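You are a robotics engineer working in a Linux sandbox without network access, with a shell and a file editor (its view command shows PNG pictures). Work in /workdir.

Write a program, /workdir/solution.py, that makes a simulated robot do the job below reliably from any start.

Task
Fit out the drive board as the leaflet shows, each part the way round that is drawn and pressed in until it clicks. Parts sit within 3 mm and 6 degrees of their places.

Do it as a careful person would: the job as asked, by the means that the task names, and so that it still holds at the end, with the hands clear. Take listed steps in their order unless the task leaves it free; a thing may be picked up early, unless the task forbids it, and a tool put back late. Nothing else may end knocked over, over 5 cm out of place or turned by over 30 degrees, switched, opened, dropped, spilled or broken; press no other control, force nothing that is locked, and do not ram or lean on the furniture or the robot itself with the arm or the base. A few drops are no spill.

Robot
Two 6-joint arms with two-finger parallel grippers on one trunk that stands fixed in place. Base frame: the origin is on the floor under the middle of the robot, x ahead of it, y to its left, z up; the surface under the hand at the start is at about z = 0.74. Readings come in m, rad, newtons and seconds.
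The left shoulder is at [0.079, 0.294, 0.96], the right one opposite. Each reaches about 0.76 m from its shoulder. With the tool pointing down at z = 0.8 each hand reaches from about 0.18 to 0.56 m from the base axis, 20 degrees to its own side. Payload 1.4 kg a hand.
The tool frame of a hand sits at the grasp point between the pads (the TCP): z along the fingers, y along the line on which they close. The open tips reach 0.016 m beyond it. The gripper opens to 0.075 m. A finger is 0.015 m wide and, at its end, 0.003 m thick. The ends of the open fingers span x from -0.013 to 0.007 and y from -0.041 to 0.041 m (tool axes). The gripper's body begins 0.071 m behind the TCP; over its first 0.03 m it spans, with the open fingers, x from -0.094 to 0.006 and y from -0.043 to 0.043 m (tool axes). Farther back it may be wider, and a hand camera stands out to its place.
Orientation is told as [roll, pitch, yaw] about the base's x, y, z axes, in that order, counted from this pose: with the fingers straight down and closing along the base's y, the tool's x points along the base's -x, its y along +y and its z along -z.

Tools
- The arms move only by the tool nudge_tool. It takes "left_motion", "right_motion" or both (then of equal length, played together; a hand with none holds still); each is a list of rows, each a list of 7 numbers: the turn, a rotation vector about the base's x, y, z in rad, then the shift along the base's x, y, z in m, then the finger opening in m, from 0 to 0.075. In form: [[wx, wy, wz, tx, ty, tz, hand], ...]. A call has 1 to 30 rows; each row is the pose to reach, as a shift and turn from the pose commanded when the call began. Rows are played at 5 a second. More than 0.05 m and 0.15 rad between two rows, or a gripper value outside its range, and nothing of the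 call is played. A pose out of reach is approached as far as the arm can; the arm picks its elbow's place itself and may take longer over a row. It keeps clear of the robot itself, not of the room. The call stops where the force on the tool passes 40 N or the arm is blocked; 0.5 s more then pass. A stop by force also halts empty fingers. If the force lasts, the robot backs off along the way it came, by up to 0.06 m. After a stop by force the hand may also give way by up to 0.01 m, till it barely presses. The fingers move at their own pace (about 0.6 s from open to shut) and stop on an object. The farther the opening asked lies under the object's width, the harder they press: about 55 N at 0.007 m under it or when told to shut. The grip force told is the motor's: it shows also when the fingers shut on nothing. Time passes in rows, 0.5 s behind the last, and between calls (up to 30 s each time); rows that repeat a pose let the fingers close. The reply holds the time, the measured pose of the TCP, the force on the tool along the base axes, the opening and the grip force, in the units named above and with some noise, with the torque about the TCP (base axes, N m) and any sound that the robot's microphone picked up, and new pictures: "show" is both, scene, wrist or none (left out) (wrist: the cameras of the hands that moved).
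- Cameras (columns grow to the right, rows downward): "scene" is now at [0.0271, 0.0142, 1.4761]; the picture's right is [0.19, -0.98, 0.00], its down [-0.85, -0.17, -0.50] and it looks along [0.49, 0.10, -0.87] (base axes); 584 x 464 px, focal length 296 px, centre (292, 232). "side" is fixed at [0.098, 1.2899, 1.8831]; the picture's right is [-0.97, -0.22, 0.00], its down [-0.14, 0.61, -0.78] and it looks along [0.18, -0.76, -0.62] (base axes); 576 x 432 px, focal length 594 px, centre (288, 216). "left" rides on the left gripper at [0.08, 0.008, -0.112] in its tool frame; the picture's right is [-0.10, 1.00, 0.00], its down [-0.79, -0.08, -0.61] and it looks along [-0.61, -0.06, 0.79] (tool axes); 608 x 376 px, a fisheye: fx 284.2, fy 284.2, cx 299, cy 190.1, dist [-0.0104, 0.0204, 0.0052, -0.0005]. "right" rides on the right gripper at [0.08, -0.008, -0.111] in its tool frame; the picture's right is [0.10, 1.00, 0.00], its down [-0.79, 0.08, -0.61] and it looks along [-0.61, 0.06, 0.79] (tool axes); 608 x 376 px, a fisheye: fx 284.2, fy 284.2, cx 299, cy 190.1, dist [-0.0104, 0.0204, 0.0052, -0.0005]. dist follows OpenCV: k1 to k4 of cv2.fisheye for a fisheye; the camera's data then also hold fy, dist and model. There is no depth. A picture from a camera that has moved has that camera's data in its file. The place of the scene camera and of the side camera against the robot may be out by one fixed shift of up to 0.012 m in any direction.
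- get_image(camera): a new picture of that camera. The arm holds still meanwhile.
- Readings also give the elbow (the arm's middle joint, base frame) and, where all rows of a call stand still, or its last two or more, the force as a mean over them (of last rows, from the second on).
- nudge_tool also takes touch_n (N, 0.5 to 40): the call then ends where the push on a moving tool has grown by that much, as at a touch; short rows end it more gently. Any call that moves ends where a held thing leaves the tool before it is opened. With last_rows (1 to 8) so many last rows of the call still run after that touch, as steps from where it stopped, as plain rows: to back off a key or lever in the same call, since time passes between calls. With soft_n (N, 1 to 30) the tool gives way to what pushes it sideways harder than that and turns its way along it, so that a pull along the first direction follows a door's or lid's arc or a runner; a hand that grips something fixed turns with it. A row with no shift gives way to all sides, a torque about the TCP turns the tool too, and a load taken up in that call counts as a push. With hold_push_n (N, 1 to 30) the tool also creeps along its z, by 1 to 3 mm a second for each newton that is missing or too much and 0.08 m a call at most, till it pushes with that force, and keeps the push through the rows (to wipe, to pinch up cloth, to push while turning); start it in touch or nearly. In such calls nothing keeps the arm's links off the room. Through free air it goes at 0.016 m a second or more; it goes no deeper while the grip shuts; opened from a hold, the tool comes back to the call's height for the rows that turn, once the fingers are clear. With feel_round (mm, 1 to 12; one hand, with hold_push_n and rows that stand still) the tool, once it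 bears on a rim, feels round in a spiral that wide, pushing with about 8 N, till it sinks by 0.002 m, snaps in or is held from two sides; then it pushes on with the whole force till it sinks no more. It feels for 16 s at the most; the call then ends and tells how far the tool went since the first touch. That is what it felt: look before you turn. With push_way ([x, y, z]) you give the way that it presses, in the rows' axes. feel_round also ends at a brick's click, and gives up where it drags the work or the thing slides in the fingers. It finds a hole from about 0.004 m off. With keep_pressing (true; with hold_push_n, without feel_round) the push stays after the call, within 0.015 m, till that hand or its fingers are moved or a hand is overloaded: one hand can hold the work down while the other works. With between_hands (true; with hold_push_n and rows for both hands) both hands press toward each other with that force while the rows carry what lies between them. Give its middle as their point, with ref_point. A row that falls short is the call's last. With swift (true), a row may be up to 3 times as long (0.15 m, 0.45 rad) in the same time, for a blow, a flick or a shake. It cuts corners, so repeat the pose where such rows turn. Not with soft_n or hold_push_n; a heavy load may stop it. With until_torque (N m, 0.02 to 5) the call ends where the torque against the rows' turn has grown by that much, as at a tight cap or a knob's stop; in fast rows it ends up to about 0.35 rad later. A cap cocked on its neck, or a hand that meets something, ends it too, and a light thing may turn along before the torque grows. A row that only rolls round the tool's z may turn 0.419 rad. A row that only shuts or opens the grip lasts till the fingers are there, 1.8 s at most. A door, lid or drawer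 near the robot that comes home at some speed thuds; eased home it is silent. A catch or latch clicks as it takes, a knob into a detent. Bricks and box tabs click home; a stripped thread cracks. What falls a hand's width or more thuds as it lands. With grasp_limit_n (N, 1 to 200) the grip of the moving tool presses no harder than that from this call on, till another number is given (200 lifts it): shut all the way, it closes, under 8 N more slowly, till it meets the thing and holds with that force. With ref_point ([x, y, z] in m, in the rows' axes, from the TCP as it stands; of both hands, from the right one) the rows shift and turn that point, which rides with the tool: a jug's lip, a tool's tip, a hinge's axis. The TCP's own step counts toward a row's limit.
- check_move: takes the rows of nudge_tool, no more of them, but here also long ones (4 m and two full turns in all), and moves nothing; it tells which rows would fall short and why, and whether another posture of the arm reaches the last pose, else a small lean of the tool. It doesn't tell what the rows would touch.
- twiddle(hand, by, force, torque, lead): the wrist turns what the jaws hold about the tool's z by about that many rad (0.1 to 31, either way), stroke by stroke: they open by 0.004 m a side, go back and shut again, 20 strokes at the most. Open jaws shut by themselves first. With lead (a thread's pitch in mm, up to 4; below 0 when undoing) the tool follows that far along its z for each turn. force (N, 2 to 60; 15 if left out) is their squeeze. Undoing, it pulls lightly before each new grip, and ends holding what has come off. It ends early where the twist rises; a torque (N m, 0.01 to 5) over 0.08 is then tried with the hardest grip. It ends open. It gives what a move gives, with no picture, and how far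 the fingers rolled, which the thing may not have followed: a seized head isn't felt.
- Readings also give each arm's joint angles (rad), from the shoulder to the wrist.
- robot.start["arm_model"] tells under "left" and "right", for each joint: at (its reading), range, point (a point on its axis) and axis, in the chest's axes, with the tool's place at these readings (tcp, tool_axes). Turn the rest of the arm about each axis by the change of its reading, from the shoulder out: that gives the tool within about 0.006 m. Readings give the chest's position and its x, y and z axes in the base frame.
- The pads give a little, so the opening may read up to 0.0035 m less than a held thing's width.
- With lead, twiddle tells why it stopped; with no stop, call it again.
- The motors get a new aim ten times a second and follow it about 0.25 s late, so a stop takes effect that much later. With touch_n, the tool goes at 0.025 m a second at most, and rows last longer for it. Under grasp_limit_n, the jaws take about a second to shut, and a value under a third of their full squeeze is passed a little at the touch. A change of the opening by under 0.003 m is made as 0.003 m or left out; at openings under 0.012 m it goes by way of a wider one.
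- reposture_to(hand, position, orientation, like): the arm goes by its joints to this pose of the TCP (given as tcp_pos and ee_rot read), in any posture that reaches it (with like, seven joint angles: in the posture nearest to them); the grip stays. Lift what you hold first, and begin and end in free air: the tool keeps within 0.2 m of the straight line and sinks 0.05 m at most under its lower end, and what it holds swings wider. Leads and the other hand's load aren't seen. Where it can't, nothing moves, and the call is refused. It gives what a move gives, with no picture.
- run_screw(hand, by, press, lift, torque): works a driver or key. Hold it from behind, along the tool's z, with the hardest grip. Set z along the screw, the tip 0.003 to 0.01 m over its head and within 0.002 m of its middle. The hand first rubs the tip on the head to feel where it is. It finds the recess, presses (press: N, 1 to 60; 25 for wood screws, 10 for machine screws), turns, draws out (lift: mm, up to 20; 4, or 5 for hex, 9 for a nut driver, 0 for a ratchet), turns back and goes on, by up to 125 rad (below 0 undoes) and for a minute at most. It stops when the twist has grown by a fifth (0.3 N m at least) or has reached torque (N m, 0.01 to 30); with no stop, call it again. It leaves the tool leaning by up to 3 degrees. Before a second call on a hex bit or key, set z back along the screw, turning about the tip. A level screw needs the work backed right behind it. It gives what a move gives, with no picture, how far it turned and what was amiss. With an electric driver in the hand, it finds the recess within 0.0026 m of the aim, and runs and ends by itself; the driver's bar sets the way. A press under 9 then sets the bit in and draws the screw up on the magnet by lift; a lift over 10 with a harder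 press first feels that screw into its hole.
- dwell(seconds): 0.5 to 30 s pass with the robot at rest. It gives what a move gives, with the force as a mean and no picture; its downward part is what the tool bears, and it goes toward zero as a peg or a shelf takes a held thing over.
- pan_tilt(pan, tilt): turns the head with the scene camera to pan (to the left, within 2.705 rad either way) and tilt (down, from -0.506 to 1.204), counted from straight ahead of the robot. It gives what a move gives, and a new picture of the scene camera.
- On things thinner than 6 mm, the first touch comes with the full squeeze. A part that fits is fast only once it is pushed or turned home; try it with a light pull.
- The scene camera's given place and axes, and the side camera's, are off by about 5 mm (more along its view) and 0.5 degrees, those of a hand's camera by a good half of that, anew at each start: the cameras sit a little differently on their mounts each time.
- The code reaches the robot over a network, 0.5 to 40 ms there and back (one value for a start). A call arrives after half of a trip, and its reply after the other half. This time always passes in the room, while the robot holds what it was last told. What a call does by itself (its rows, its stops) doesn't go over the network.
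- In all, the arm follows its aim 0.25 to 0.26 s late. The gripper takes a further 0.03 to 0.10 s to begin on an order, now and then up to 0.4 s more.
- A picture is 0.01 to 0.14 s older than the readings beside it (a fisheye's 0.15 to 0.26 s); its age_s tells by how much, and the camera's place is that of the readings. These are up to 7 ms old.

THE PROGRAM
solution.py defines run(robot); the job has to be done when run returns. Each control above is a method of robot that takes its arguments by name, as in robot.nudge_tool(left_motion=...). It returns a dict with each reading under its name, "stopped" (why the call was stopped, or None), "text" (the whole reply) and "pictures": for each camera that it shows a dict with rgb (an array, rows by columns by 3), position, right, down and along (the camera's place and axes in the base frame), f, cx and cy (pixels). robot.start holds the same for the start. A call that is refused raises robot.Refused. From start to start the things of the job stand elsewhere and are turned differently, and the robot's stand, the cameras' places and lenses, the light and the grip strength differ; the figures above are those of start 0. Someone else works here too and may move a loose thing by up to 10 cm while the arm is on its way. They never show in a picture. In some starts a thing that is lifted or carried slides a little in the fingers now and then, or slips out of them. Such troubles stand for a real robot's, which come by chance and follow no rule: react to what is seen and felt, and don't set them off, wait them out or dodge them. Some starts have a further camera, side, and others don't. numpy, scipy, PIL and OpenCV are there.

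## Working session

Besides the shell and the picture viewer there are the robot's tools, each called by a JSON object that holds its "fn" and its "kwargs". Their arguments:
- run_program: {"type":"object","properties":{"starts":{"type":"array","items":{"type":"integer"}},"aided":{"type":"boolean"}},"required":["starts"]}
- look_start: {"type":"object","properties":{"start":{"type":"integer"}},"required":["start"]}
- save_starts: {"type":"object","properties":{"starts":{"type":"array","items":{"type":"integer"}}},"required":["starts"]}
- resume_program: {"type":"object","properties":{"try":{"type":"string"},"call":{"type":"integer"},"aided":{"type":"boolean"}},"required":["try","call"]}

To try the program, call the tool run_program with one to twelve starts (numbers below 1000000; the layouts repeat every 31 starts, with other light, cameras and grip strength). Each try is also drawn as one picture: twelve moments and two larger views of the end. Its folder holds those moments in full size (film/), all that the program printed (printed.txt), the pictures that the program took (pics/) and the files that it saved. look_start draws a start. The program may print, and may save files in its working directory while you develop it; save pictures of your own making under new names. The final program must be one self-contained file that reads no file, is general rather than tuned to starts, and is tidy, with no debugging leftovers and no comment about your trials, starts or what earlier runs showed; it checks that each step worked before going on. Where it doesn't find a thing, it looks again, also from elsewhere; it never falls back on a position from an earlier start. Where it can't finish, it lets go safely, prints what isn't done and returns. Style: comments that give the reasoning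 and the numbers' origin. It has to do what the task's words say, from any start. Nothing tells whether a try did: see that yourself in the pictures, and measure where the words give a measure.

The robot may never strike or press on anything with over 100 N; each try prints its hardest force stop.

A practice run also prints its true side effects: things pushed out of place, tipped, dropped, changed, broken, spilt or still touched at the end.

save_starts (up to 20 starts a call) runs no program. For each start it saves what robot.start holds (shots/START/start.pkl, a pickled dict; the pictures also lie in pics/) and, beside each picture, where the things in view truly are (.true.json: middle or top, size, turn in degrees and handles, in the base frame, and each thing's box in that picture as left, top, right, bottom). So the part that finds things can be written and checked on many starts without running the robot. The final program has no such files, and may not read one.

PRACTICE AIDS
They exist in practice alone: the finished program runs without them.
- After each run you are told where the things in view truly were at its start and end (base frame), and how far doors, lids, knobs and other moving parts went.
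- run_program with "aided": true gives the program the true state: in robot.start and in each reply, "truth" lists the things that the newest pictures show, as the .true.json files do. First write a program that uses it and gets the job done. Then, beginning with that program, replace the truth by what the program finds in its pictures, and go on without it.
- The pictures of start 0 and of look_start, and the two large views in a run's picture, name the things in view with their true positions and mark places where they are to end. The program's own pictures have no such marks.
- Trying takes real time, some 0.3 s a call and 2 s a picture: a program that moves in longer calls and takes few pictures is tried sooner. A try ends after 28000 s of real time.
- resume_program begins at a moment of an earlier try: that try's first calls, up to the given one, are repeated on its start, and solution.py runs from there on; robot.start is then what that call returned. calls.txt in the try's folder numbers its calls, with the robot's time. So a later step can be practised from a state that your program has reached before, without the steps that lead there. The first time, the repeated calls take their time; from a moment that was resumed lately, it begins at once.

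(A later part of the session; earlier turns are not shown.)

```bash
cd /workdir && cat src/f_plan.py
```

```text
# ---------------------------------------------------------------- room for the hand


def surface_points(solids, spacing):
    """Points about that far apart (mm) on the edges and faces of convex solids."""
    points = []
    for s in solids:
        for a, b, c in s.points[ConvexHull(s.points).simplices]:
            n = int(max(np.linalg.norm(b - a), np.linalg.norm(c - a)) / (0.3 * spacing * MM)) + 1
            u, v = np.array([(i, j) for i in range(n + 1) for j in range(n + 1 - i)]).T[..., None] / n
            points.append(a + u * (b - a) + v * (c - a))
    points = np.vstack([s.points for s in solids] + points)
    corners = sum(len(s.points) for s in solids)
    spread = np.unique(np.round(points / (spacing * MM)), axis=0, return_index=True)[1]
    return points[np.union1d(np.arange(corners), spread)]


# The hand's outline as the other hand's camera shows it from the side, and as the robot's description gives it.
TIP_RINGS = [(16, 3, 7, -7), (4.5, 5, 7, -13), (-14, 8.5, 7, -33.5)]
ROOT_RINGS = [(-14, 8.5, 7, -33.5), (-32.5, 16, 7, -53.5), (-39.5, 19, 7, -63.5)], [(-40, 19, 7, -64), (-46, 23, 7, -94), (-62, 24, 7, -94)]
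FINGERS = {side: Shape([s for rings in (TIP_RINGS, *ROOT_RINGS) for s in finger_solids(side, rings)], 100) for side in (1, -1)}
PALM = Shape([box((-94, 7), 86, (-101, -62), "finger"), box((-72, -16), 56, (-190, -101), "finger"),
              box((-16, 70), 10, (-130, -118), "finger"), box((67, 95), 40, (-126, -98), "finger")], 100)
TIP, ROOT = surface_points(FINGERS[1].solids[:2], 6), surface_points(FINGERS[1].solids[2:], 16)
BODY = surface_points(PALM.solids, 18)


def whole_hand(T, opening):
    return [(FINGERS[side], T @ pose(p=EY * side * opening / 2)) for side in (1, -1)] + [(PALM, T)]


@functools.lru_cache(64)
def hand_points(opening):
    """Points on the finger tips, and on the rest of the hand, in the tool's frame."""
    def pair(points):
        points = points + EY * opening / 2
        return np.vstack([points, points * [1, -1, 1]])
    return pair(TIP), np.vstack([pair(ROOT), BODY])


class Relief:
    """The height of everything on the bench, on a 1 mm grid. What is above it can be reached from straight above."""

    CORNER, SIZE = np.array([-0.1, -0.9]), (1200, 1800)

    def __init__(self, scene, ground=BENCH):
        self.heights, self.grown = np.full(self.SIZE, BENCH, np.float32), {}
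        solids = [carry(T, s.points) for shape, T in scene for s in shape.solids]
        for points in sorted(solids, key=lambda p: p[:, 2].max()):
            outline = cv2.convexHull(np.int32(np.round((points[:, 1::-1] - self.CORNER[::-1]) / MM)))
            cv2.fillConvexPoly(self.heights, outline, float(points[:, 2].max()))
        np.maximum(self.heights, ground, out=self.heights)

    def room(self, points, margin, bench=True):
        """How high the lowest of the points (last but one axis) is over anything within the margin (mm) beside it."""
        cell = max(margin // 6, 1)
        if margin not in self.grown:
            coarse = cv2.dilate(self.heights, np.ones((cell, cell)), anchor=(0, 0))[::cell, ::cell]
            disc = cv2.getStructuringElement(cv2.MORPH_ELLIPSE, (2 * (margin // cell) + 1,) * 2)
            self.grown[margin] = cv2.dilate(coarse, disc)
        i, j = (np.clip(((points[..., k] - self.CORNER[k]) / MM + 0.5).astype(int), 0, self.SIZE[k] - 1) for k in (0, 1))
        below = self.grown[margin][i // cell, j // cell]
        return (points[..., 2] - (below if bench else below * (below > BENCH + MM))).min(-1, initial=1)

    def free_spots(self, region, count):
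        """Places on the bare bench within a region (rows of its corners) that are farthest from anything else."""
        inside = np.zeros(self.SIZE, np.uint8)
        cv2.fillConvexPoly(inside, np.int32((region[:, 1::-1] - self.CORNER[::-1]) / MM), 1)
        room = cv2.distanceTransform(np.uint8(self.heights < BENCH + MM), cv2.DIST_L2, 5) * inside
        spots = []
        while len(spots) < count and room.max() > 30:
            i, j = np.unravel_index(room.argmax(), room.shape)
            spots.append(np.r_[self.CORNER + np.array([i, j]) * MM, BENCH])
            cv2.circle(room, (int(j), int(i)), 70, 0, -1)
        return spots


def arm_points(side, q):
    """Middles of balls, 50 mm in radius, that cover the forearm and the wrist's motors."""
    frames = link_frames(side, q)
    forearm = [frames[2, :3, 3] + f * (frames[3, :3, 3] - frames[2, :3, 3]) for f in (0.4, 0.6, 0.8, 1)]
    return np.array(forearm + [frames[4, :3, 3], carry(frames[4], (0.04, 0, 0))])


# ---------------------------------------------------------------- ways to hold a part


def box_clearance(solid, places, points):
    """For each place, how far some points about it stay from a box."""
    low, high = solid.points.min(0), solid.points.max(0)
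    apart = np.abs(np.float32(places - (low + high) / 2).T[..., None] + np.float32(points).T[:, None])
    return (apart - np.float32(high - low)[:, None, None] / 2).max(0).min(1)


def finger_section(z):
    """A finger's thickness and the x of its back (mm) at a height z (mm) of the tool's frame."""
    rings = np.array(TIP_RINGS + ROOT_RINGS[0][1:] + ROOT_RINGS[1])[::-1]
    return np.interp(z, rings[:, 0], rings[:, 1]), np.interp(z, rings[:, 0], rings[:, 3])


def hand_clearance(points, opening):
    """Roughly how far (m) the nearest of some points (last but one axis, in the tool's frame) is from the hand."""
    x, y, z = np.moveaxis(points / MM, -1, 0)
    thick, back = finger_section(z)
    out = np.abs(y) - opening / 2 / MM
    finger = np.maximum.reduce([x - 7, 0.75 * (back - x), -out, out - thick, z - 16])
    body = np.maximum.reduce([x - 7, -94 - x, np.abs(y) - 43, z + 62])
    camera = np.maximum.reduce([x - 95, -x, np.abs(y) - 25, z + 98])
    return np.minimum.reduce([finger, body, camera]).min(-1) * MM


class Holds:
    """The ways to hold one kind of part: tool poses in the part's frame, with the width and a cost for each.

    The jaws close on two faces of a block, and the tool may lean any way about that axis. For each lean the pads are
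    laid as far over the faces as the bench, in each resting pose, the socket, or room for a second hand allow.
    """

    def __init__(self, kind):
        depth = max(seat.depth for seat in SEATS if seat.kind is kind)
        floors = np.array([T[2] for T, _ in kind.rests])
        # The card's slot may be at the very edge of the reach, where each degree of lean counts.
        found, leans = [], np.arange(-180, 180, 3 if kind is CARD else 6) * DEG
        for (block, axis, plugging), sign, lean in itertools.product(kind.grips, (1, -1), leans):
            low, high = block.points.min(0), block.points.max(0)
            closing, face = np.eye(3)[axis], np.delete(np.eye(3), axis, 0)
            way = np.array([np.sin(lean), -np.cos(lean)]) @ face
            R = np.c_[np.cross(sign * closing, way), sign * closing, way]
            middle, width, size = (low + high) / 2, (high - low)[axis], face @ (high - low)

            def grid(reach, step):
                spans = [np.arange(-(r // step), r // step + 0.5) * step for r in reach]
                return middle + np.stack(np.meshgrid(*spans), -1).reshape(-1, 2) @ face

            places, samples = grid(size / 2 + 8 * MM, 1.5 * MM) - 9 * MM * way, grid(size / 2 - 0.3 * MM, 2.3 * MM)
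            x, _, z = np.moveaxis(np.float32(samples @ R / MM) - np.float32(places @ R / MM)[:, None], -1, 0)
            covered = (z < 16) & (z > -6) & (x < 7) & (x > np.minimum(-7 - 0.52 * (16 - z), 1.1 * z - 18))
            area = covered.sum(1) * 2.3 ** 2
            places, covered, area = places[area > 30], covered[area > 30], area[area > 30]
            pads = covered @ samples / covered.sum(1)[:, None]
            # A push goes straight through pads that lie over the block's middle; beside it, it would turn the part.
            cost = 60 / np.minimum(area, 200) + 0.04 * np.abs((pads - middle) @ face[0]) / MM + (plugging is None)
            tips, rest = (points @ R.T for points in hand_points(width + 2 * MM))
            for solid in kind.shape.solids:
                if np.abs(solid.points[:, axis] - middle[axis]).max() > width / 2 + 0.1 * MM:
                    cost += np.array([np.inf, 0.5, 0])[np.digitize(box_clearance(solid, places, tips), (1.5 * MM, 4 * MM))]
            room = np.minimum((tips @ floors[:, :3].T).min(0), (rest @ floors[:, :3].T).min(0) - 3 * MM)
            room = places @ floors[:, :3].T + floors[:, 3] + room
            lowest = places[:, 2] + tips[:, 2].min()
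            wishes = [[column] for column in room.T]
            if plugging is not None:
                wishes += [[column, lowest - depth - MM] for column in room.T] + [[lowest - depth - MM]]
                wishes += [[column, low[2] + 9 * MM - pads[:, 2]] for column in room.T] + [[lowest - high[2] + 15 * MM]]
            chosen = set()
            for wish, need in itertools.product(wishes, (1.5 * MM, 4.5 * MM)):
                fitting = np.where(np.min(wish, 0) > need, cost, np.inf)
                if len(fitting) and fitting.min() < np.inf:
                    chosen.add(fitting.argmin())
            # A leaning hand bends under the push and sees the socket at a flat angle.
            seating = np.inf if plugging is None or way[2] > -0.57 else plugging + 8 * (1 + way[2])
            found += [(pose(R, places[k]), width, cost[k], seating, room[k] > MM) for k in chosen]
        self.T, self.width, self.cost, self.seating, self.clears_bench = (np.array(column) for column in zip(*found))
        self.takers = np.flatnonzero((self.seating < 1.7) & (self.cost < 0.8))

    def passing_costs(self, giver, width, need=2 * MM):
        """The cost of taking the part with each of the takers' holds, while another hand holds it like this.

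        The robot doesn't let its hands come together if they point much the same way.
        """
        relative = inverse(giver) @ self.T[self.takers]
        clearance = np.where(relative[:, 2, 2] < np.cos(75 * DEG), np.inf, -1)
        for taken in np.unique(self.width[self.takers]):
            which = np.flatnonzero(self.width[self.takers] == taken)
            for own, other in ((width, taken + PASSING_PLAY), (width, taken), (width + PASSING_PLAY, taken)):
                for points in hand_points(other)[:1 + (other > taken)]:
                    which = which[clearance[which] > need]
                    clearance[which] = np.minimum(clearance[which], hand_clearance(carry_all(relative[which], points), own))
        return np.where(clearance > need, PASSING + 2 * np.exp(-np.abs(clearance) / (2.5 * MM)), np.inf)

    def passing(self):
        costs = np.full((len(self.T), len(self.takers)), np.inf)
        for k in np.flatnonzero(self.clears_bench.any(1) & (self.seating > 1.7) & (self.cost < 1)):
            costs[k] = self.passing_costs(self.T[k], self.width[k])
        return costs


@functools.cache
def holds_of(kind):
    """All fuses have one shape."""
    return holds_of(BLUE) if kind in (GREEN, YELLOW) else Holds(kind)


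# ---------------------------------------------------------------- choosing arm, hold and regrasps

HOVER = 0.04  # the hand comes straight down, and goes straight up, over this height
STANDOFF = pose(p=-0.07 * EZ)  # from here a hand comes up to the other one, and to here it draws back
PASSING_PLAY = 0.011  # by this much the jaws stand open while a part goes from hand to hand
# The cost of setting a part down once, and of passing it to the other hand, against 1 for a tight or stretched grasp.
REGRASP, PASSING = 2.5, 1.8


def pose_costs(arm, relief, tools, widths):
    """The cost of each tool pose: 0 at ease, more near a joint's stop or other things, infinite where it can't be."""
    ease = np.minimum(arm.ease(tools), arm.ease(pose(p=0.6 * HOVER * EZ) @ tools))
    cost = np.where(ease > 0.02, 1.5 * np.exp(-np.maximum(ease, 0) / 0.1), np.inf)
    widths = np.broadcast_to(widths, len(tools))
    for width in np.unique(widths):
        for play, tip_margin, margin, height, price in ((7, 2, 6, 3.5 * MM, np.inf), (14, 4, 14, 8 * MM, 0.7)):
            which = np.flatnonzero((widths == width) & (cost < np.inf))
            tips, rest = (carry_all(tools[which], points) for points in hand_points(width + play * MM))
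            cost[which[(relief.room(tips, tip_margin) < MM) | (relief.room(rest, margin) < height)]] += price
    return cost


class Pick:
    """A way to take a part: the hold's number, the tool's pose in the part's frame and the width that the jaws span."""

    def __init__(self, cost, arm, number, hold, span):
        self.cost, self.arm, self.number, self.hold, self.span = cost, arm, number, hold, span


class Plan:
    """The cheapest ways to bring a part to its seat: straight, through the other hand, or by way of the bench.

    A part that lies on its side is taken from above and passed to the other hand, which takes it by its head.
    Costs are tables by arm and hold.
    """

    def __init__(self, arms, seat, board, relief, spots, dislike):
        self.arms, self.seat, self.kind, self.relief, self.holds = arms, seat, seat.kind, relief, holds_of(seat.kind)
        self.goals = [board @ seat.T, board @ seat.T @ HALF_TURN][:1 + seat.kind.either_way]
        self.spots, self.dislike, self.cost = spots, dislike, self.holds.cost + dislike
        seating = [self.seat_costs(arm, self.holds.T, self.holds.width).min(0) for arm in arms]
        self.seated = np.array(seating) + self.holds.seating + self.cost

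    def seat_costs(self, arm, holds, widths):
        """The cost of each hold (columns) at each goal (rows).

        The finger tips have to stay above the socket's rim, and the arm needs reach to spare in case the part slips.
        """
        on_rim = carry_all(holds, TIP * [1, 0, 1])[..., 2].min(1) < self.seat.depth + MM
        costs = [pose_costs(arm, self.relief, goal @ holds, widths) + np.maximum(-4 * arm.ease(goal @ holds, 0.6), 0) for goal in self.goals]
        return np.where(on_rim, np.inf, costs)

    def passed(self):
        return (self.holds.passing + self.seated[::-1, None, self.holds.takers]).min(2, initial=np.inf) + self.cost

    def staging(self):
        """Resting poses on free spots, the cost of going on from each, and that of going there with each hold."""
        stages, costs = [np.zeros((0, 4, 4))], [np.zeros((0, *self.cost.shape))]
        for number, (rest, tip) in enumerate(self.kind.rests):
            usable = np.flatnonzero(self.holds.clears_bench[:, number])
            if tip < 20 * DEG or not len(usable) or not self.spots:
                continue
            rest = shifted(rest, -carry(rest, self.kind.middle) * [1, 1, 0])
            lying = np.array([pose(turn(EZ * a), spot) @ rest for spot in self.spots for a in np.arange(0, 360, 30) * DEG])
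            tools, widths = (lying[:, None] @ self.holds.T[usable]).reshape(-1, 4, 4), np.tile(self.holds.width[usable], len(lying))
            cost = np.full((len(lying), *self.cost.shape), np.inf)
            for k, arm in enumerate(self.arms):
                cost[:, k, usable] = pose_costs(arm, self.relief, tools, widths).reshape(len(lying), -1) + 0.1 / tip
            stages.append(lying)
            costs.append(cost)
        costs, staged = np.concatenate(costs), np.inf
        for _ in range(3):
            onward = (costs + np.minimum(np.minimum(self.seated, self.passed), staged)).min((1, 2), initial=30) + REGRASP
            staged = (costs + onward[:, None, None]).min(0, initial=np.inf) + self.cost
        return np.concatenate(stages), onward, staged

    def pick(self, T, aside):
        """The best way to take the part at pose T; with aside, only to put it down again."""
        holds = self.holds
        here = np.array([pose_costs(arm, self.relief, T @ holds.T, holds.width) for arm in self.arms])
        total = here + (np.inf if aside else self.seated)
        if here.min() < np.inf and not aside and total.min() > PASSING + 1:
            total = np.minimum(total, here + self.passed)
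        if here.min() < np.inf and total.min() > REGRASP + self.seated.min() + 1.5:
            total = np.minimum(total, here + self.staging[2])
        k, number = np.unravel_index(total.argmin(), total.shape)
        best = Pick(total.min(), self.arms[k], number, holds.T[number], holds.width[number])
        if best.cost > REGRASP + self.seated.min() + 5 and self.kind is not CARD:
            return min([best] + [self.askew(T, a * DEG) for a in (12, -12, 24, -24, 36, -36)], key=lambda pick: pick.cost)
        return best

    def askew(self, T, angle):
        """Where the hand can't get square to a part, it takes it askew, which is good enough to move it on the bench."""
        tools = turned(T, EZ * angle, carry(T, self.kind.middle)) @ self.holds.T
        points = carry(T, surface_points(self.kind.shape.solids, 5))
        lowest = carry_all(tools, TIP * [1, 0, 1])[..., 2].min(1)
        across = np.abs(np.einsum("hpa,ha->hp", points - tools[:, None, :3, 3], tools[:, :3, 1]))
        spans = np.ceil(np.where(points[:, 2] > lowest[:, None] - MM, across, 0).max(1) / (1.5 * MM)) * 3 * MM
        total = np.array([pose_costs(arm, self.relief, tools, spans) for arm in self.arms]) + self.staging[2]
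        total[:, (spans > WIDEST - 0.01) | (np.abs(tools[:, 2, 1]) > 0.2)] = np.inf
        k, number = np.unravel_index(total.argmin(), total.shape)
        return Pick(total.min() + 1.5 + 4 * abs(angle), self.arms[k], number, inverse(T) @ tools[number], spans[number])

    def seat_pose(self, arm):
        """The cost of plugging in the part as the arm truly holds it, and the part's pose when it is home."""
        costs = self.seat_costs(arm, arm.hold[None], arm.width)[:, 0] + self.holds.seating[arm.meant]
        return costs.min() + self.dislike[self.arms.index(arm), arm.meant], self.goals[costs.argmin()]

    def takers(self, arm):
        """Holds with which the other hand could take the part and plug it in, each with its cost, the best first."""
        costs = self.holds.passing_costs(arm.hold, arm.width) + self.seated[self.arms.index(arm.other), self.holds.takers]
        return [(costs[k], self.holds.takers[k]) for k in np.argsort(costs)[:8] if costs[k] < np.inf]

    def stage_pose(self, arm):
        """The cost of going on by way of the bench, and where to set the part down."""
        stages, onward, _ = self.staging
        # If the part sits so that the fingers would touch down first, it is let go from a little higher.
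        for drop in (0, 0.003, 0.007):
            costs = pose_costs(arm, self.relief, pose(p=EZ * (drop + MM)) @ stages @ arm.hold, arm.width) + onward
            if costs.min(initial=np.inf) < 30:
                return costs.min() + drop / 0.005, shifted(stages[costs.argmin()], EZ * drop)
        # With no resting pose for this hold, it is let go just over the bench from an upright hand and topples.
        points = np.vstack([carry(inverse(arm.hold), self.kind.shape.corners), *hand_points(arm.width)])
        axes = attitudes(range(-90, 91, 30), (0,))
        tools = poses(axes[:, None], np.reshape(self.spots, (-1, 3)) + EZ * (points[:, 2].max() + 2.5 * MM))
        costs = pose_costs(arm, self.relief, tools, arm.width) + 3 * REGRASP
        return (costs.min(), tools[costs.argmin()] @ inverse(arm.hold)) if len(costs) else (np.inf, None)


def meeting_pose(giver, hold, relief):
    """Where to hold a part so that the other hand can take it with that hold: low, at ease, the arms well apart."""
    turns = Rotation.random(4000, random_state=0).as_matrix()
    turns = turns[((turns @ giver.hold[:3, 2])[:, 2] < 0) & ((turns @ hold[:3, 2])[:, 2] < 0)]
    places = np.array(list(itertools.product((0.3, 0.36, 0.42), (-0.07, 0, 0.07), BENCH + np.array([0.11, 0.15, 0.2]))))
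    meetings = poses(turns[:, None], places - (turns @ giver.load.kind.middle)[:, None])
    hands = [(giver, giver.hold), (giver.other, hold)]
    cost = 6 * meetings[:, 2, 3] + 3 * meetings[:, 0, 3]
    for arm, H in hands:
        ease = np.minimum(arm.ease(meetings @ H), arm.ease(meetings @ H @ STANDOFF))
        cost += np.where(ease > 0.1, 3 * np.exp(-np.maximum(ease, 0) / 0.25), np.inf) + arm.side * (meetings @ H)[:, 1, 2]
    hand = np.vstack(hand_points(0.045))
    for k in np.argsort(cost)[:300]:
        T = meetings[k]
        if cost[k] < np.inf and all(is_free(relief, arm, T @ H @ back, hand) for arm, H in hands for back in (np.eye(4), STANDOFF)):
            if cdist(*(arm_points(arm.side, joints_for(arm.side, T @ H)) for arm, H in hands)).min() > 0.195:
                return T
    return None


# ---------------------------------------------------------------- sliding a part that no grasp can reach

# Shut fingers reach 0.06 m farther than a grasp, since they may lean far over with the camera rolled to the side.
STROKING = attitudes(range(-50, 51, 10), (20, 30, 38, 44, 48, 50, 52, 54, 57, 60, 64), (0, 45, -45, 60, -60, 75, -75, 90, -90, 105, -105))
GRASPING = attitudes((-20, 0, 20), range(0, 46, 9))
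STROKE_CELL, RUN_UP = 0.008, 6  # the step of a stroke (m), and how many steps before a part a push may begin
# The force (N) with which the tips bear down: on the top of a part that they draw along, and beside one that they push,
# where it only keeps them as low as they can get.
DRAWING, PUSHING = 5, 1
# Only the rubber pads grip a top. Where the fingers lean far over, they touch with their smooth backs or edges.
ON_PADS = -STROKING[:, 2, 2] - np.abs(STROKING[:, 2, 0]) - 0.25 * np.abs(STROKING[:, 2, 1]) > 0.12
SHUT_TIPS = np.vstack([surface_points(FINGERS[side].solids[:2], 5) for side in (1, -1)])
SHUT_REST = np.vstack([surface_points(FINGERS[side].solids[2:], 9) for side in (1, -1)] + [BODY])


def lowest_tips(axes):
    """For each attitude, the point of the shut finger tips (in the tool's frame) that touches down first."""
    corners = np.array([(x, y, 16) for x in (7, -7) for y in (3, -3)]) * MM
    weight = np.exp(-(corners @ axes[:, 2].T).T / (0.3 * MM))
    return weight @ corners / weight.sum(1, keepdims=True)


def tips_at(axes, points):
    """Tool poses that put the shut tips on each of the points, in each attitude."""
    return poses(axes[:, None], points - np.einsum("nab,nb->na", axes, lowest_tips(axes))[:, None])


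def stroke_costs(arm, relief, axes, points):
    """The cost of having the tips on each point (columns) in each attitude (rows).

    At a price the elbow may be nearly straight, and the fingers may graze an edge.
    """
    tools = tips_at(axes, points)
    ease = arm.ease(tools, 1.3 * LEAST_BEND)
    cost, which = np.full(len(tools), np.inf), np.flatnonzero(ease > 0)
    tips, rest = (carry_all(tools[which], points) for points in (SHUT_TIPS, SHUT_REST))
    bare, ample = (np.minimum(relief.room(tips, m, bench=False), relief.room(rest, 2 * m) - m * MM) for m in (0, 3))
    tightness = np.exp(-np.clip(bare, -2 * MM, 1) / (3 * MM)) + 2 * np.exp(-np.maximum(ample, 0) / (4 * MM))
    cost[which] = np.where(bare > -1.5 * MM, 2 * np.exp(-ease[which] / 0.15) + tightness, np.inf)
    return cost.reshape(len(axes), -1)


def ways_out(arms, thing, relief):
    """On a grid about a part: the cost of sliding it from each cell to where it can be grasped, and each cell's toll."""
    centre, top = carry(thing.T, thing.kind.weight_centre), carry(thing.T, thing.kind.shape.corners)[:, 2].max()
    steps = np.arange(-30, 31) * STROKE_CELL
    cells = np.stack(np.broadcast_arrays(centre[0] + steps[:, None], centre[1] + steps[None], BENCH + MM), -1)
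    # The part may rub along the board where it has to, but the way leads through the open where there is room.
    rubbing, narrow = (relief.room(cells[..., None, :], margin) < 0 for margin in (16, 26))
    rubbing[29:32, 29:32] = False
    open_cells = np.nonzero(~rubbing & (cells[..., 0] > 0.25))
    distance, toll = np.full((2, *rubbing.shape), np.inf)
    for arm in arms:
        axes, at = outward(arm.side, centre) @ GRASPING, cells[open_cells] + EZ * max(1.5 * MM, top - BENCH - 0.019)
        tools = tips_at(axes, at)
        tools[:, :2, 3] += 3 * MM * tools[:, :2, 2]
        graspable = pose_costs(arm, relief, tools, round(2 * thing.kind.radius, 3)).reshape(len(axes), -1).min(0) < 1.4
        distance[open_cells] = np.where(graspable, 0, distance[open_cells])
        toll[open_cells] = np.where(np.linalg.norm((at - shoulder(arm.side))[:, :2], axis=1) < 0.745, 1 + narrow[open_cells], toll[open_cells])
    # Where it lies no grasp was found, whatever this rough test says.
    distance[np.hypot(steps[:, None], steps[None]) < 0.025] = np.inf
    for _ in range(90):
        distance = np.minimum(distance, toll + minimum_filter(distance, footprint=[[0, 1, 0], [1, 1, 1], [0, 1, 0]]))
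        distance = np.minimum(distance, 1.41 * toll + minimum_filter(distance, 3))
    return distance, toll


class Stroke:
    """A straight way of the shut tips in one attitude, the force (N) they bear down with, and the part's place and shift."""

    def __init__(self, cost, arm=None, axes=None, way=None, force=0, origin=None, shift=None):
        self.cost, self.arm, self.axes, self.way, self.force = cost, arm, axes, way, force
        self.origin, self.shift = origin, shift


def contacts(arm, thing, relief, own, failed):
    """Where the tips could move a part, the best first: the point, the force, some attitudes and a price for each.

    They push it from the side, as low as can be and just past its middle, or draw it along by its top.
    """
    centre, top = carry(thing.T, thing.kind.weight_centre), own.heights.max()
    level, towards = thing.T[:3, np.argsort(np.abs(thing.T[2, :3]))[:2]], outward(arm.side, centre)
    found = [(2 * z / (top - BENCH), np.r_[centre[:2], BENCH + z] + 3 * MM * towards[:, 0], PUSHING)
             for z in (0.001, 0.005, 0.011, 0.017) if BENCH + z < top - 0.004]
    for offset in np.array(list(itertools.product((0, -7, 7, -10.5, 10.5), repeat=2))) * MM:
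        point = np.r_[(centre + level @ offset)[:2], top]
        if all(own.room(point[None] + level @ step, 0) < 2 * MM for step in 2.5 * MM * np.vstack([np.eye(2), -np.eye(2)])):
            # The leaning tips give way by about 2 mm toward the shoulder.
            found.append((3 + np.linalg.norm(offset) / 0.005 + (top - BENCH) / 0.005, point + 2 * MM * towards[:, 0], DRAWING))
    rated, axes = [], towards @ STROKING
    for price, point, force in found:
        prices = price + np.where(ON_PADS | (force == PUSHING), 0, np.inf)
        for stroke in failed:
            if stroke.force == force:
                prices += 1 + 3 * (stroke.arm is arm) * are_alike(axes, stroke.axes, 25)
        costs = prices + 2 * stroke_costs(arm, relief, axes, point[None])[:, 0]
        order = np.argsort(costs)[:min(40, np.isfinite(costs).sum())]
        rated.append((costs.min(), point, force, axes[order], prices[order]))
    return [contact for cost, *contact in sorted(rated, key=lambda contact: contact[0]) if cost < np.inf]


def plan_stroke(arms, thing, relief, earlier):
    """The best stroke for bringing a part toward a place where a hand can grasp it."""
    corners, own = carry(thing.T, thing.kind.shape.corners), Relief([(thing.kind.shape, thing.T)])
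    height = corners[:, 2].max() - BENCH
    distance, toll = ways_out(arms, thing, relief)
    best, failed = Stroke(np.inf), [stroke for stroke in earlier if np.linalg.norm(stroke.origin - thing.middle) < 0.012]
    for arm in arms:
        options = contacts(arm, thing, relief, own, failed)
        for heading in [turn(EZ * angle * DEG)[:, 0] for angle in range(0, 360, 15)]:
            index = tuple(np.round(30 + np.arange(18)[:, None] * heading[:2]).astype(int).T)
            left = distance[index] + 0.4 * np.cumsum(toll[index])
            # Drawn by its top, a part tips over unless its leading edge is about as far ahead as it is tall.
            draws = [option for option in options if option[1] == DRAWING and ((corners - option[0]) @ heading).max() > 0.8 * height]
            for point, force, axes, prices in [option for option in options if option[1] == PUSHING] + draws[:3]:
                # A pushed part turns off the tips after some 60 mm. A drawn one stays behind every other time.
                pushes = force == PUSHING
                most, likely = (8, left) if pushes else (5 if height > 0.017 else 17, (left + left[0]) / 2)
                ends = [end for end in range(3, most + 1) if likely[end] < min(left[0], best.cost - prices.min())]
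                if not ends:
                    continue
                way = point + STROKE_CELL * np.arange(-RUN_UP * pushes, ends[-1] + 1)[:, None] * heading
                costs, firsts = stroke_costs(arm, relief, axes, way), np.zeros(len(axes), int)
                if pushes:
                    # The tips come down at the last place before the part that is clear of it.
                    tips = carry_all(tips_at(axes, way[:RUN_UP]), SHUT_TIPS)
                    clear = own.room(tips, 4, bench=False).reshape(len(axes), -1) > 2 * MM
                    firsts = np.where(clear, np.arange(RUN_UP), 0).max(1)
                    costs[~clear.any(1)] = np.inf
                for k, end in itertools.product(range(len(axes)), ends):
                    span = slice(firsts[k], firsts[k] + end + 1 + pushes)
                    cost = costs[k, span].max() + costs[k, span].mean() + likely[end] + prices[k]
                    if cost < best.cost:
                        best = Stroke(cost, arm, axes[k], way[span], force, thing.middle, end * STROKE_CELL * heading)
    return best
```

```bash
cd /workdir && cat src/i_job.py src/j_run.py
```

```text
# ---------------------------------------------------------------- the job

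# Where parts may be set down: between the board and the bench's front edge, in the board's frame.
STAGE = np.array([(-0.215, -0.3, 0), (0, -0.3, 0), (0, 0.27, 0), (-0.215, 0.27, 0)])
# Looks of the left hand, mirrored for the right one: the point in the board's frame, then the arguments of from_side.
FIRST_LOOKS = [((-0.16, 0.22), 20, 25, 0.3), ((0.07, 0.17), -15, 25, 0.3), ((-0.13, 0.03), 0, 25, 0.3), ((-0.02, 0.06), -85, 35, 0.27)]
FURTHER_LOOKS = [((0.13, 0.05), -70, 30, 0.24), ((0.1, 0.24), 0, 20, 0.24), ((-0.17, 0.08), -60, 20, 0.24),
                 ((-0.08, 0.27), -30, 20, 0.24), ((0, 0.05), 0, 10, 0.24), ((-0.1, 0.2), -110, 30, 0.24)]
# Attempts at a socket: the steps of force (N), a shift across the slot, and rocking turns. Push fits take 6 to 30 N, but
# a part that won't go mostly sits on the rim, as the pictures may be a millimetre out, or it is in but tilted.
ROCKS = 3 * DEG * np.array([EX, -EX, EY, -EY])
ATTEMPTS = [((15, 21, 25), 0, ()), ((15, 21, 25), 0.9 * MM, ROCKS), ((15, 21, 26, 30), -0.9 * MM, ROCKS)]
MOST_STROKES = 24


class Job:
    def __init__(self, robot):
        self.robot, self.bench = robot, Bench()
        self.arms = [Arm(robot, name) for name in SIDES]
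        self.arms[0].other, self.arms[1].other = self.arms[::-1]
        self.dislikes = {}  # for each kind, what its holds cost extra after they failed, by arm and hold
        self.tried = None  # the kind, arm and hold that are being tried
        self.strokes = []

    # ------------------------------------------------------------ looking

    def park(self, arm):
        if gap(arm.T, parking(arm.side))[0] > 0.04:
            travel(arm, parking(arm.side), self.bench.relief())

    def face(self, arm, point, wish):
        """Turn a hand's camera on a patch of the bench."""
        patch = point + 0.025 * np.array([(x, y, 0.2) for x in (-1, 0, 1) for y in (-1, 0, 1)])
        relief = self.bench.relief()
        travel(arm, viewpoint(arm, patch, wish, relief, self.bench.scene(), [arm.other.T]), relief, WIDEST)

    def on_bench(self, arm, x, y):
        return carry(self.bench.board, (x, arm.side * y, -BOARD_HEIGHT))

    def survey(self):
        """Find the board with the head's camera, and all else with the hands' cameras, which learn their errors on it."""
        bench = self.bench
        for arm in self.arms:
            self.park(arm)
        overview = View(self.robot.pan_tilt(pan=0.0, tilt=1.0)["pictures"]["scene"])
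        bench.find_board(overview)
        bench.find_leaflets(overview)
        for arm in self.arms:
            views = []
            for place, heading, slope, distance in FIRST_LOOKS:
                self.face(arm, self.on_bench(arm, *place), from_side(arm.side * heading, slope, distance))
                views.append(arm.picture())
                bench.balance(views[-1])
            self.park(arm)
            arm.fit_mount(views)
            for k in (2, 3, 1, 0):
                arm.local = np.zeros(6)
                arm.place(views[k])
                bench.balance(views[k])
                if not arm.errors.sights:
                    bench.aim_at_board(views[k])
                bench.locate_camera(arm, views[k], reaches=(10, 6, 3, 2))
                gain = bench.balance(views[k])
                arm.gain = gain if arm.gain is None else arm.gain
            arm.local = np.zeros(6)
            bench.views += views
        bench.review()

    def look(self, arm):
        """A picture from a hand. The board in it tells where the hand truly is."""
        view, other = arm.picture(), arm.other
        view.hand += [(shape, inverse(view.T) @ T) for shape, T in whole_hand(other.T, other.opening)]
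        bare = list(view.hand)
        view.hand += [(a.load.kind.shape, inverse(view.T) @ a.load_pose) for a in self.arms if a.load]
        self.bench.balance(view)
        view.placed = self.bench.locate_camera(arm, view, reaches=(8, 4, 2))
        view.hand = bare
        return view

    def seek(self, kinds):
        """Look round the places of things that have moved, then all over the bench, till those kinds are complete."""
        bench, looks = self.bench, []
        for thing in [t for t in bench.things if not t.sure]:
            arm = min(self.arms, key=lambda a: np.linalg.norm(shoulder(a.side) - thing.middle))
            looks += [(arm, np.r_[thing.middle[:2], BENCH], arm.side * heading, 20, 0.26) for heading in (0, -70)]
        first = len(looks)
        for group in (FURTHER_LOOKS[:1], FURTHER_LOOKS[1:]):
            looks += [(arm, self.on_bench(arm, *place), arm.side * heading, *more) for arm in self.arms for place, heading, *more in group]
        for count, (arm, point, *side) in enumerate(looks, 1):
            self.park(arm.other)
            self.face(arm, point, from_side(*side))
            bench.views.append(self.look(arm))
            if count >= first:
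                bench.review()
                if not any(map(bench.lacks, kinds)):
                    return
        bench.views = []
        raise Trouble("not in sight: " + ", ".join(kind.name for kind in kinds if bench.lacks(kind)))

    def refit(self, arm, thing):
        """Fit a thing that is at rest in a new picture. Without the board in view, it gives the hand's height."""
        view, others = self.look(arm), self.bench.scene(thing)
        prior = stiffness((0.6, 0.6, 5), (4, 4, 0.8 if view.placed else 3))
        fit = fit_part([view], thing.kind, thing.T, prior, others, (8, 4, 2))
        score = agreement([view], thing.kind, fit.T, others)
        self.bench.views = [view]
        if Edges(view, thing.kind.shape, thing.T, others, 2).sharp.sum() < 10:
            return score  # it is hidden from here, so the picture tells nothing about it
        if score < PRESENT:
            thing.sure = False
            raise Trouble(f"the {thing.kind.name} isn't where it was")
        rise = 0 if view.placed else (carry(fit.T, thing.kind.middle) - thing.middle)[2]
        arm.local[5] -= rise
        thing.T = fit.T
        thing.check_way_round([view], others)
        thing.T = shifted(thing.T, -rise * EZ)
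        return score

    def find_load(self, arm, earlier=0):
        """Measure how a part sits in the jaws, and tell how well that agrees with the pictures.

        That takes both hands' cameras: the holding hand's own one judges depth too poorly. If the earlier agreement is
        given, the hold is only refined, unless the pictures now agree so much worse that the part may have slipped.
        """
        views = [self.look(arm), self.look(arm.other)]
        kind, others, tool = arm.load.kind, self.bench.scene(), arm.T
        # Between the pads it slides and turns about the line on which they close, and it rocks a little.
        prior = stiffness((2, 3, 1.5), (2.5, 0.6, 2.5), tool)
        fits = [fit_part(views, kind, arm.load_pose, prior * (6 if earlier else 1), others, (6, 3, 2)).T]
        scores = [agreement(views, kind, fits[0], others)]
        if not earlier or scores[0] < 0.85 * earlier:
            slipped = sorted(tool @ SLIPS @ inverse(arm.hold), key=lambda T: -agreement(views, kind, T, others))
            fits += [fit_part(views, kind, T, prior, others, (6, 3, 2)).T for T in slipped[:4]]
            scores += [agreement(views, kind, T, others) - 0.03 for T in fits[1:]]  # a slip has to be clearly better
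        if max(scores) > PRESENT:
            arm.load.T = fits[np.argmax(scores)]
            is_turned = arm.load.check_way_round(views, others)
            arm.hold = inverse(arm.load.T) @ tool
            if is_turned:
                raise Trouble(f"the {kind.name} is another way round than it seemed")
        return max(scores)

    # ------------------------------------------------------------ handling

    def take(self, thing, pick, aside):
        """Come down on a part with two looks on the way, grasp it and lift it."""
        arm, hold, relief = pick.arm, pick.hold, self.bench.relief(thing)
        plays = [play for play in (0.014, 0.01) if relief.room(carry(thing.T @ hold, hand_points(pick.span + play)[0]), 3) > MM]
        self.tried = thing.kind, arm, pick.number
        self.park(arm.other)
        travel(arm, shifted(thing.T @ hold, HOVER * EZ), self.bench.relief(), pick.span + max(plays, default=0.007))
        for height, step in ((0.012, 0.015), (0, 0.008)):
            planned = thing.T
            self.refit(arm, thing)
            distance, angle = gap(planned @ hold, thing.T @ hold)
            if distance > 0.008 or angle > 10 * DEG:
                raise Trouble(f"the {thing.kind.name} lies otherwise than it seemed")
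            arm.go(shifted(thing.T @ hold, height * EZ), step, within=0.01 if height else 0.001)
        self.grasp(arm, thing, thing.T, pick.number, pick.span)
        self.bench.take(thing)
        if aside or pick.span != holds_of(thing.kind).width[pick.number]:
            arm.meant = None
        lift(arm, 0.036)

    def grasp(self, arm, thing, T, number, span):
        """Shut the jaws on a part at pose T. They centre it and mostly turn it square; the pads give by up to 3.5 mm."""
        holds, opened = holds_of(thing.kind), arm.jaws
        hold, width = holds.T[number], holds.width[number]
        arm.wait(3, jaws=0)
        # Jaws that close along the pins may pass over them, and then hold the body alone.
        body = thing.kind.grips[0][0].points @ hold[:3, 1]
        if abs(hold[2, 1]) > 0.9 and arm.opening < np.ptp(body) + 1.5 * MM:
            hold, width = shifted(hold, hold[:3, 1] * (body.mean() - hold[:3, 3] @ hold[:3, 1])), round(np.ptp(body), 4)
        if not width - 4 * MM < arm.opening < span + 1.5 * MM:
            arm.wait(3, jaws=max(opened, arm.opening + 0.006))
            thing.sure, self.bench.views = False, []
            raise Trouble(f"the {arm.name} hand didn't get the {thing.kind.name} as meant")
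        H, square = inverse(T) @ arm.T, arm.opening < width + 1.5 * MM
        if square:
            H = turned(H, np.cross(H[:3, 1], hold[:3, 1]), thing.kind.middle)
        arm.load, arm.width, arm.meant = thing, width if square else round(arm.opening + MM, 3), number
        arm.hold = shifted(H, H[:3, 1] * ((hold - H)[:3, 3] @ H[:3, 1]))

    def let_go(self, arm, T, seat=None):
        """Open, lift the hand and look whether the part has stayed at pose T."""
        thing, arm.load = arm.load, None
        thing.T, thing.seat = T, seat
        self.bench.things.append(thing)
        arm.wait(3, jaws=arm.opening + 0.008)
        lift(arm, HOVER)
        self.refit(arm, thing)

    def set_down(self, arm, T):
        self.park(arm.other)
        travel(arm, shifted(T, 0.02 * EZ) @ arm.hold, self.bench.relief())
        self.look(arm)
        arm.go(T @ arm.hold, step=0.008, within=0.001)
        self.let_go(arm, settled(arm.load.kind, arm.load_pose))

    def hand_over(self, giver, number, meeting):
        """The other hand comes up along its fingers, guided by its own camera, and shuts before this one opens."""
        taker, thing, relief = giver.other, giver.load, self.bench.relief()
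        hold, width = holds_of(thing.kind).T[number], holds_of(thing.kind).width[number]
        self.tried = thing.kind, taker, number
        self.park(taker)
        travel(giver, meeting @ giver.hold, relief)
        travel(taker, giver.load_pose @ hold @ STANDOFF, relief, width + PASSING_PLAY)
        self.find_load(giver)
        holds = holds_of(thing.kind)
        cramped = taker.ease(np.array([giver.load_pose @ hold, giver.load_pose @ hold @ STANDOFF])).min() < 0.07
        if cramped or holds.passing_costs(giver.hold, giver.width, -MM)[holds.takers == number] == np.inf:
            raise Trouble(f"the {thing.kind.name} has slid in the {giver.name} hand")
        try:
            for back, within in ((0.028, 0.01), (0, 0.001), (0, 0.001)):
                view = self.look(taker)
                prior = stiffness(1.2, 2 if view.placed else 4)
                seen = fit_part([view], thing.kind, giver.load_pose, prior, self.bench.scene(), (10, 6, 3, 2)).T
                target = seen @ hold @ pose(p=-back * EZ)
                if gap(taker.T, target)[0] > 1.2 * MM:
                    taker.go(target, step=0.012, within=within)
            if gap(taker.T, target)[0] > 4 * MM:
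                raise Trouble(f"the {taker.name} hand doesn't get to the {thing.kind.name}")
            self.grasp(taker, thing, seen, number, width)
            giver.load, thing.sure = None, True
            giver.wait(3, jaws=giver.width + PASSING_PLAY)
        finally:
            empty = taker if giver.load else giver
            empty.back_off(-0.07 * empty.T[:3, 2])
        self.park(giver)

    def post_watcher(self, arm, T):
        """Set the idle hand where its camera sees the held part at pose T across the other camera's line of sight."""
        tool, points = T @ arm.hold, carry(T, surface_points(arm.load.kind.shape.solids, 9))
        sight = unit((tool @ arm.mount)[:3, 3] - points.mean(0))

        def wish(offsets):
            ways = unit(offsets)
            return np.linalg.norm(offsets, axis=1) / 0.08 + 4 * (ways @ sight) ** 2 + 3 * np.abs(ways[:, 2] - 0.55)

        relief, scene = self.bench.relief(), self.bench.scene() + whole_hand(tool, arm.opening)
        # The robot keeps its arms apart by their commands, and the command of a press lies well beyond the part.
        rivals = [tool, shifted(tool, HOVER * EZ), arm.bearing(shifted(tool, -0.01 * EZ), inverse(arm.hold)[:3, 3], 25)]
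        try:
            travel(arm.other, viewpoint(arm.other, points, wish, relief, scene, rivals), relief, WIDEST)
        except Trouble:
            return False
        return True

    def line_up(self, arm, goal, watched):
        """Bring the held part to a pose from above, in steps, with a look after each."""
        score = self.find_load(arm) if watched else 0
        for count, height in enumerate((0.006, 0, 0, 0)):
            arm.go(arm.eased(shifted(goal, height * EZ), arm.hold) @ arm.hold, step=0.01, within=0.003 if height else 0.0006)
            if watched and count < 2:
                score = self.find_load(arm, score)
            else:
                self.look(arm)
            miss = twist_between(arm.load_pose, arm.eased(goal, arm.hold))
            if not height and np.linalg.norm(miss[3:5]) < 0.7 * MM and np.linalg.norm(miss[:3]) < 1.5 * DEG:
                break

    def plug(self, arm, seat, goal):
        """Line the part up over its socket, press it in till it clicks, and check that it stays there."""
        kind, mouth = arm.load.kind, shifted(goal, EZ * seat.depth)
        self.tried = kind, arm, arm.meant
        self.park(arm.other)
        travel(arm, shifted(mouth, 0.025 * EZ) @ arm.hold, self.bench.relief())
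        watched = self.post_watcher(arm, mouth)
        for forces, shift, rocks in ATTEMPTS:
            across = shift * (EX if kind is CARD else EY)
            self.line_up(arm, shifted(mouth, 2.5 * MM * EZ + across), watched)
            arm.clicked = arm.hindered = False
            arm.play(between(arm.aim, shifted(arm.aim, EZ * (goal[2, 3] + 5 * MM - arm.load_pose[2, 3])), 0.004))
            arm.press(arm.eased(shifted(goal, across), arm.hold) @ arm.hold, inverse(arm.hold)[:3, 3], forces, rocks)
            if arm.clicked:
                return self.let_go(arm, goal, seat)
            arm.back_off(EZ * (seat.depth + 0.008), 0.008)
            if arm.hindered:
                self.park(arm.other)
                watched = False
        self.dislike(kind, arm, arm.meant)
        raise Trouble(f"the {kind.name} didn't click in")

    def slide(self, thing, stroke):
        """Come down with the shut finger tips on or behind a part, and move it along the bench."""
        arm, tip = stroke.arm, pose(p=lowest_tips(stroke.axes[None])[0])
        self.strokes.append(stroke)
        self.park(arm.other)
        travel(arm, tips_at(stroke.axes[None], stroke.way[0] + 0.03 * EZ)[0], self.bench.relief(), 0)
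        self.refit(arm, thing)
        tips = [pose(stroke.axes, point + (thing.middle - stroke.origin) * [1, 1, 0]) for point in stroke.way]
        tools = [drawn_in(arm, arm.eased(T, inverse(tip)) @ inverse(tip), 8 * MM, 1.3 * LEAST_BEND) for T in tips]
        if any(T is None for T in tools):
            raise Trouble(f"the {arm.name} arm can't reach so far")
        arm.go(shifted(tools[0], 5 * MM * EZ), step=0.008, within=0.001)
        aims = [arm.bearing(arm.reading_for(T), tip[:3, 3], stroke.force) for T in tools]
        thing.T, thing.sure, self.bench.views = shifted(thing.T, stroke.shift), False, []
        arm.play(between(arm.aim, aims[0], 0.004) + aims[:1])
        if not arm.reply["stopped"]:
            arm.play(aims[1:] + aims[-1:])
        arm.back_off(0.03 * EZ - 4 * MM * outward(arm.side, arm.T[:3, 3])[:, 0], 0.008)

    # ------------------------------------------------------------ deciding

    def plan(self, thing, relief=None):
        """The plan for a part and the first free seat of its kind."""
        bench, kind = self.bench, thing.kind
        seat = next(seat for seat in SEATS if seat.kind is kind and not bench.is_filled(seat))
        relief = relief or bench.relief(thing)
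        dislike = self.dislikes.setdefault(kind, np.zeros((2, len(holds_of(kind).T))))
        return Plan(self.arms, seat, bench.board, relief, relief.free_spots(carry(bench.board, STAGE), 4), dislike)

    def carry_on(self, arm):
        """Plug the held part in, pass it to the other hand or set it down, whichever is the cheapest way on."""
        plan, cost, goal, takers = self.plan(arm.load), np.inf, None, []
        if arm.meant is not None:
            cost, goal = plan.seat_pose(arm)
            takers = plan.takers(arm) if cost > PASSING + 0.5 else []
        stage_cost, stage = plan.stage_pose(arm) if min([cost] + [c for c, _ in takers]) > REGRASP + 2 else (np.inf, None)
        for taker_cost, number in takers:
            if taker_cost < min(cost, stage_cost):
                meeting = meeting_pose(arm, plan.holds.T[number], plan.relief)
                if meeting is not None:
                    return self.hand_over(arm, number, meeting)
        if min(cost, stage_cost) == np.inf:
            raise Trouble(f"there is no place for the {arm.load.kind.name}")
        if cost <= stage_cost:
            return self.plug(arm, plan.seat, goal)
        return self.set_down(arm, stage)

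    def fetch(self, things, aside):
        """Take the handiest of some parts. If none can be taken, make room or slide one nearer."""
        pick, thing = min(((self.plan(t).pick(t.T, aside), t) for t in things), key=lambda pair: pair[0].cost)
        if pick.cost < np.inf:
            self.take(thing, pick, aside)
        elif not any(self.get_at(t, aside) for t in things) and not any(self.get_at(t, True) for t in self.neighbours(thing)):
            raise Trouble(f"the {thing.kind.name} is out of reach")

    def neighbours(self, thing):
        others = [t for t in self.bench.loose() if t is not thing and t.kind is not CARD]
        apart = {t: np.linalg.norm(t.middle - thing.middle) for t in others}
        return sorted((t for t in others if apart[t] < 0.16), key=apart.get)

    def get_at(self, thing, aside):
        """Make one move toward a part that can't be grasped: clear a neighbour away, or slide it. Tells if there is one."""
        bench = self.bench
        movable = {t: pick for t in self.neighbours(thing) if (pick := self.plan(t).pick(t.T, True)).cost < np.inf}
        if thing.kind is not CARD and self.plan(thing).pick(thing.T, aside).cost < np.inf:
            return False
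        hindering = [t for t in movable if self.plan(thing, bench.relief(thing, t)).pick(thing.T, aside).cost < np.inf]
        stroke = Stroke(np.inf)
        if not hindering and thing.kind is not CARD and len(self.strokes) < MOST_STROKES:
            stroke = plan_stroke(self.arms, thing, bench.relief(thing), self.strokes)
            if movable and stroke.cost > 15:
                cleared = plan_stroke(self.arms, thing, bench.relief(thing, *movable), self.strokes)
                hindering = list(movable) if cleared.cost < stroke.cost - 5 else []
        if hindering:
            self.take(hindering[0], movable[hindering[0]], True)
        elif stroke.cost < np.inf:
            self.slide(thing, stroke)
        return bool(hindering) or stroke.cost < np.inf

    def will_be_awkward(self, thing):
        """Whether a part near or behind the board is much harder to take once the earlier steps are done."""
        bench, place = self.bench, [seat.kind for seat in SEATS].index(thing.kind)
        x, y, _ = carry(inverse(bench.board), thing.middle)
        if place == 0 or x < (0 if abs(y) > 0.18 else -0.12):
            return False
        gone = [t for t in bench.loose() if t.kind in [seat.kind for seat in SEATS[:place]]]
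        later = bench.relief(thing, *gone, seated=SEATS[:place])
        cost = self.plan(thing, later).pick(thing.T, False).cost
        return cost == np.inf or cost > self.plan(thing).pick(thing.T, False).cost + REGRASP

    def tidy(self):
        """The move that is due before any new part is taken. Tells whether there was one."""
        holder = next((arm for arm in self.arms if arm.load), None)
        unsure = [t.kind for t in self.bench.things if not t.sure]
        if holder:
            self.carry_on(holder)
        elif unsure:
            self.seek(unsure)
        return bool(holder or unsure)

    def complete_survey(self):
        missing = [kind for kind in WANTED if kind.grips and self.bench.lacks(kind)]
        if missing:
            self.seek(missing)
        return True

    def gather(self):
        """Bring forward what the card and the drivers would shut off behind the board."""
        if self.tidy():
            return False
        awkward = [t for t in self.bench.loose() if self.will_be_awkward(t)]
        if awkward:
            self.fetch(awkward, True)
        return not awkward

    def fill(self, seat):
        if self.tidy():
            return False
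        if self.bench.is_filled(seat):
            return True
        things = [t for t in self.bench.loose() if t.kind is seat.kind]
        if things:
            self.fetch(things, False)
        else:
            self.seek([seat.kind])
        return False

    def dislike(self, kind, arm, number):
        """Add to the cost of an arm's holds that lie within 20 degrees of one that failed."""
        self.dislikes[kind][self.arms.index(arm)] += 0.7 * are_alike(holds_of(kind).T, holds_of(kind).T[number], 20)

    def recover(self):
        """After a trouble: note a part that has fallen, and think less of holds like the one that was tried."""
        for arm in self.arms:
            if arm.load:
                arm.wait(2)
            if arm.has_lost_load:
                thing, arm.load = arm.load, None
                thing.T, thing.sure = settled(thing.kind, arm.load_pose), False
                self.bench.things.append(thing)
                self.bench.views, self.tried = [], None
        if self.tried:
            self.dislike(*self.tried)

    def persist(self, task, patience):
        """Make a task's moves till it says that it is done, through so many troubles. Tells whether it is."""
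        for _ in range(40):
            try:
                self.tried = None
                if task():
                    return True
            except (Trouble, self.robot.Refused) as trouble:
                print("Trying again:", trouble)
                self.recover()
                patience -= 1
                if patience == 0:
                    break
        return False

    def withdraw(self):
        """Set down whatever is still held and take both hands away."""
        holder = next((arm for arm in self.arms if arm.load), None)
        if holder:
            holder.meant = None
            self.carry_on(holder)
            return False
        self.arms.reverse()
        for arm in self.arms:
            self.park(arm)
        return True

    def work(self):
        self.survey()
        self.persist(self.complete_survey, 1)
        self.persist(self.gather, 4)
        for step in STEPS:
            if not all([self.persist(functools.partial(self.fill, seat), 10) for seat in step]):
                break


def run(robot):
    job = Job(robot)
    try:
        job.work()
    except (Trouble, robot.Refused) as trouble:
        print("Giving up:", trouble)
    job.persist(job.withdraw, 4)
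    undone = [f"{seat.kind.name} ({seat.name})" for seat in SEATS if not job.bench.is_filled(seat)]
    print("Not done: " + ", ".join(undone) if undone else "All parts are in and have clicked.")
```

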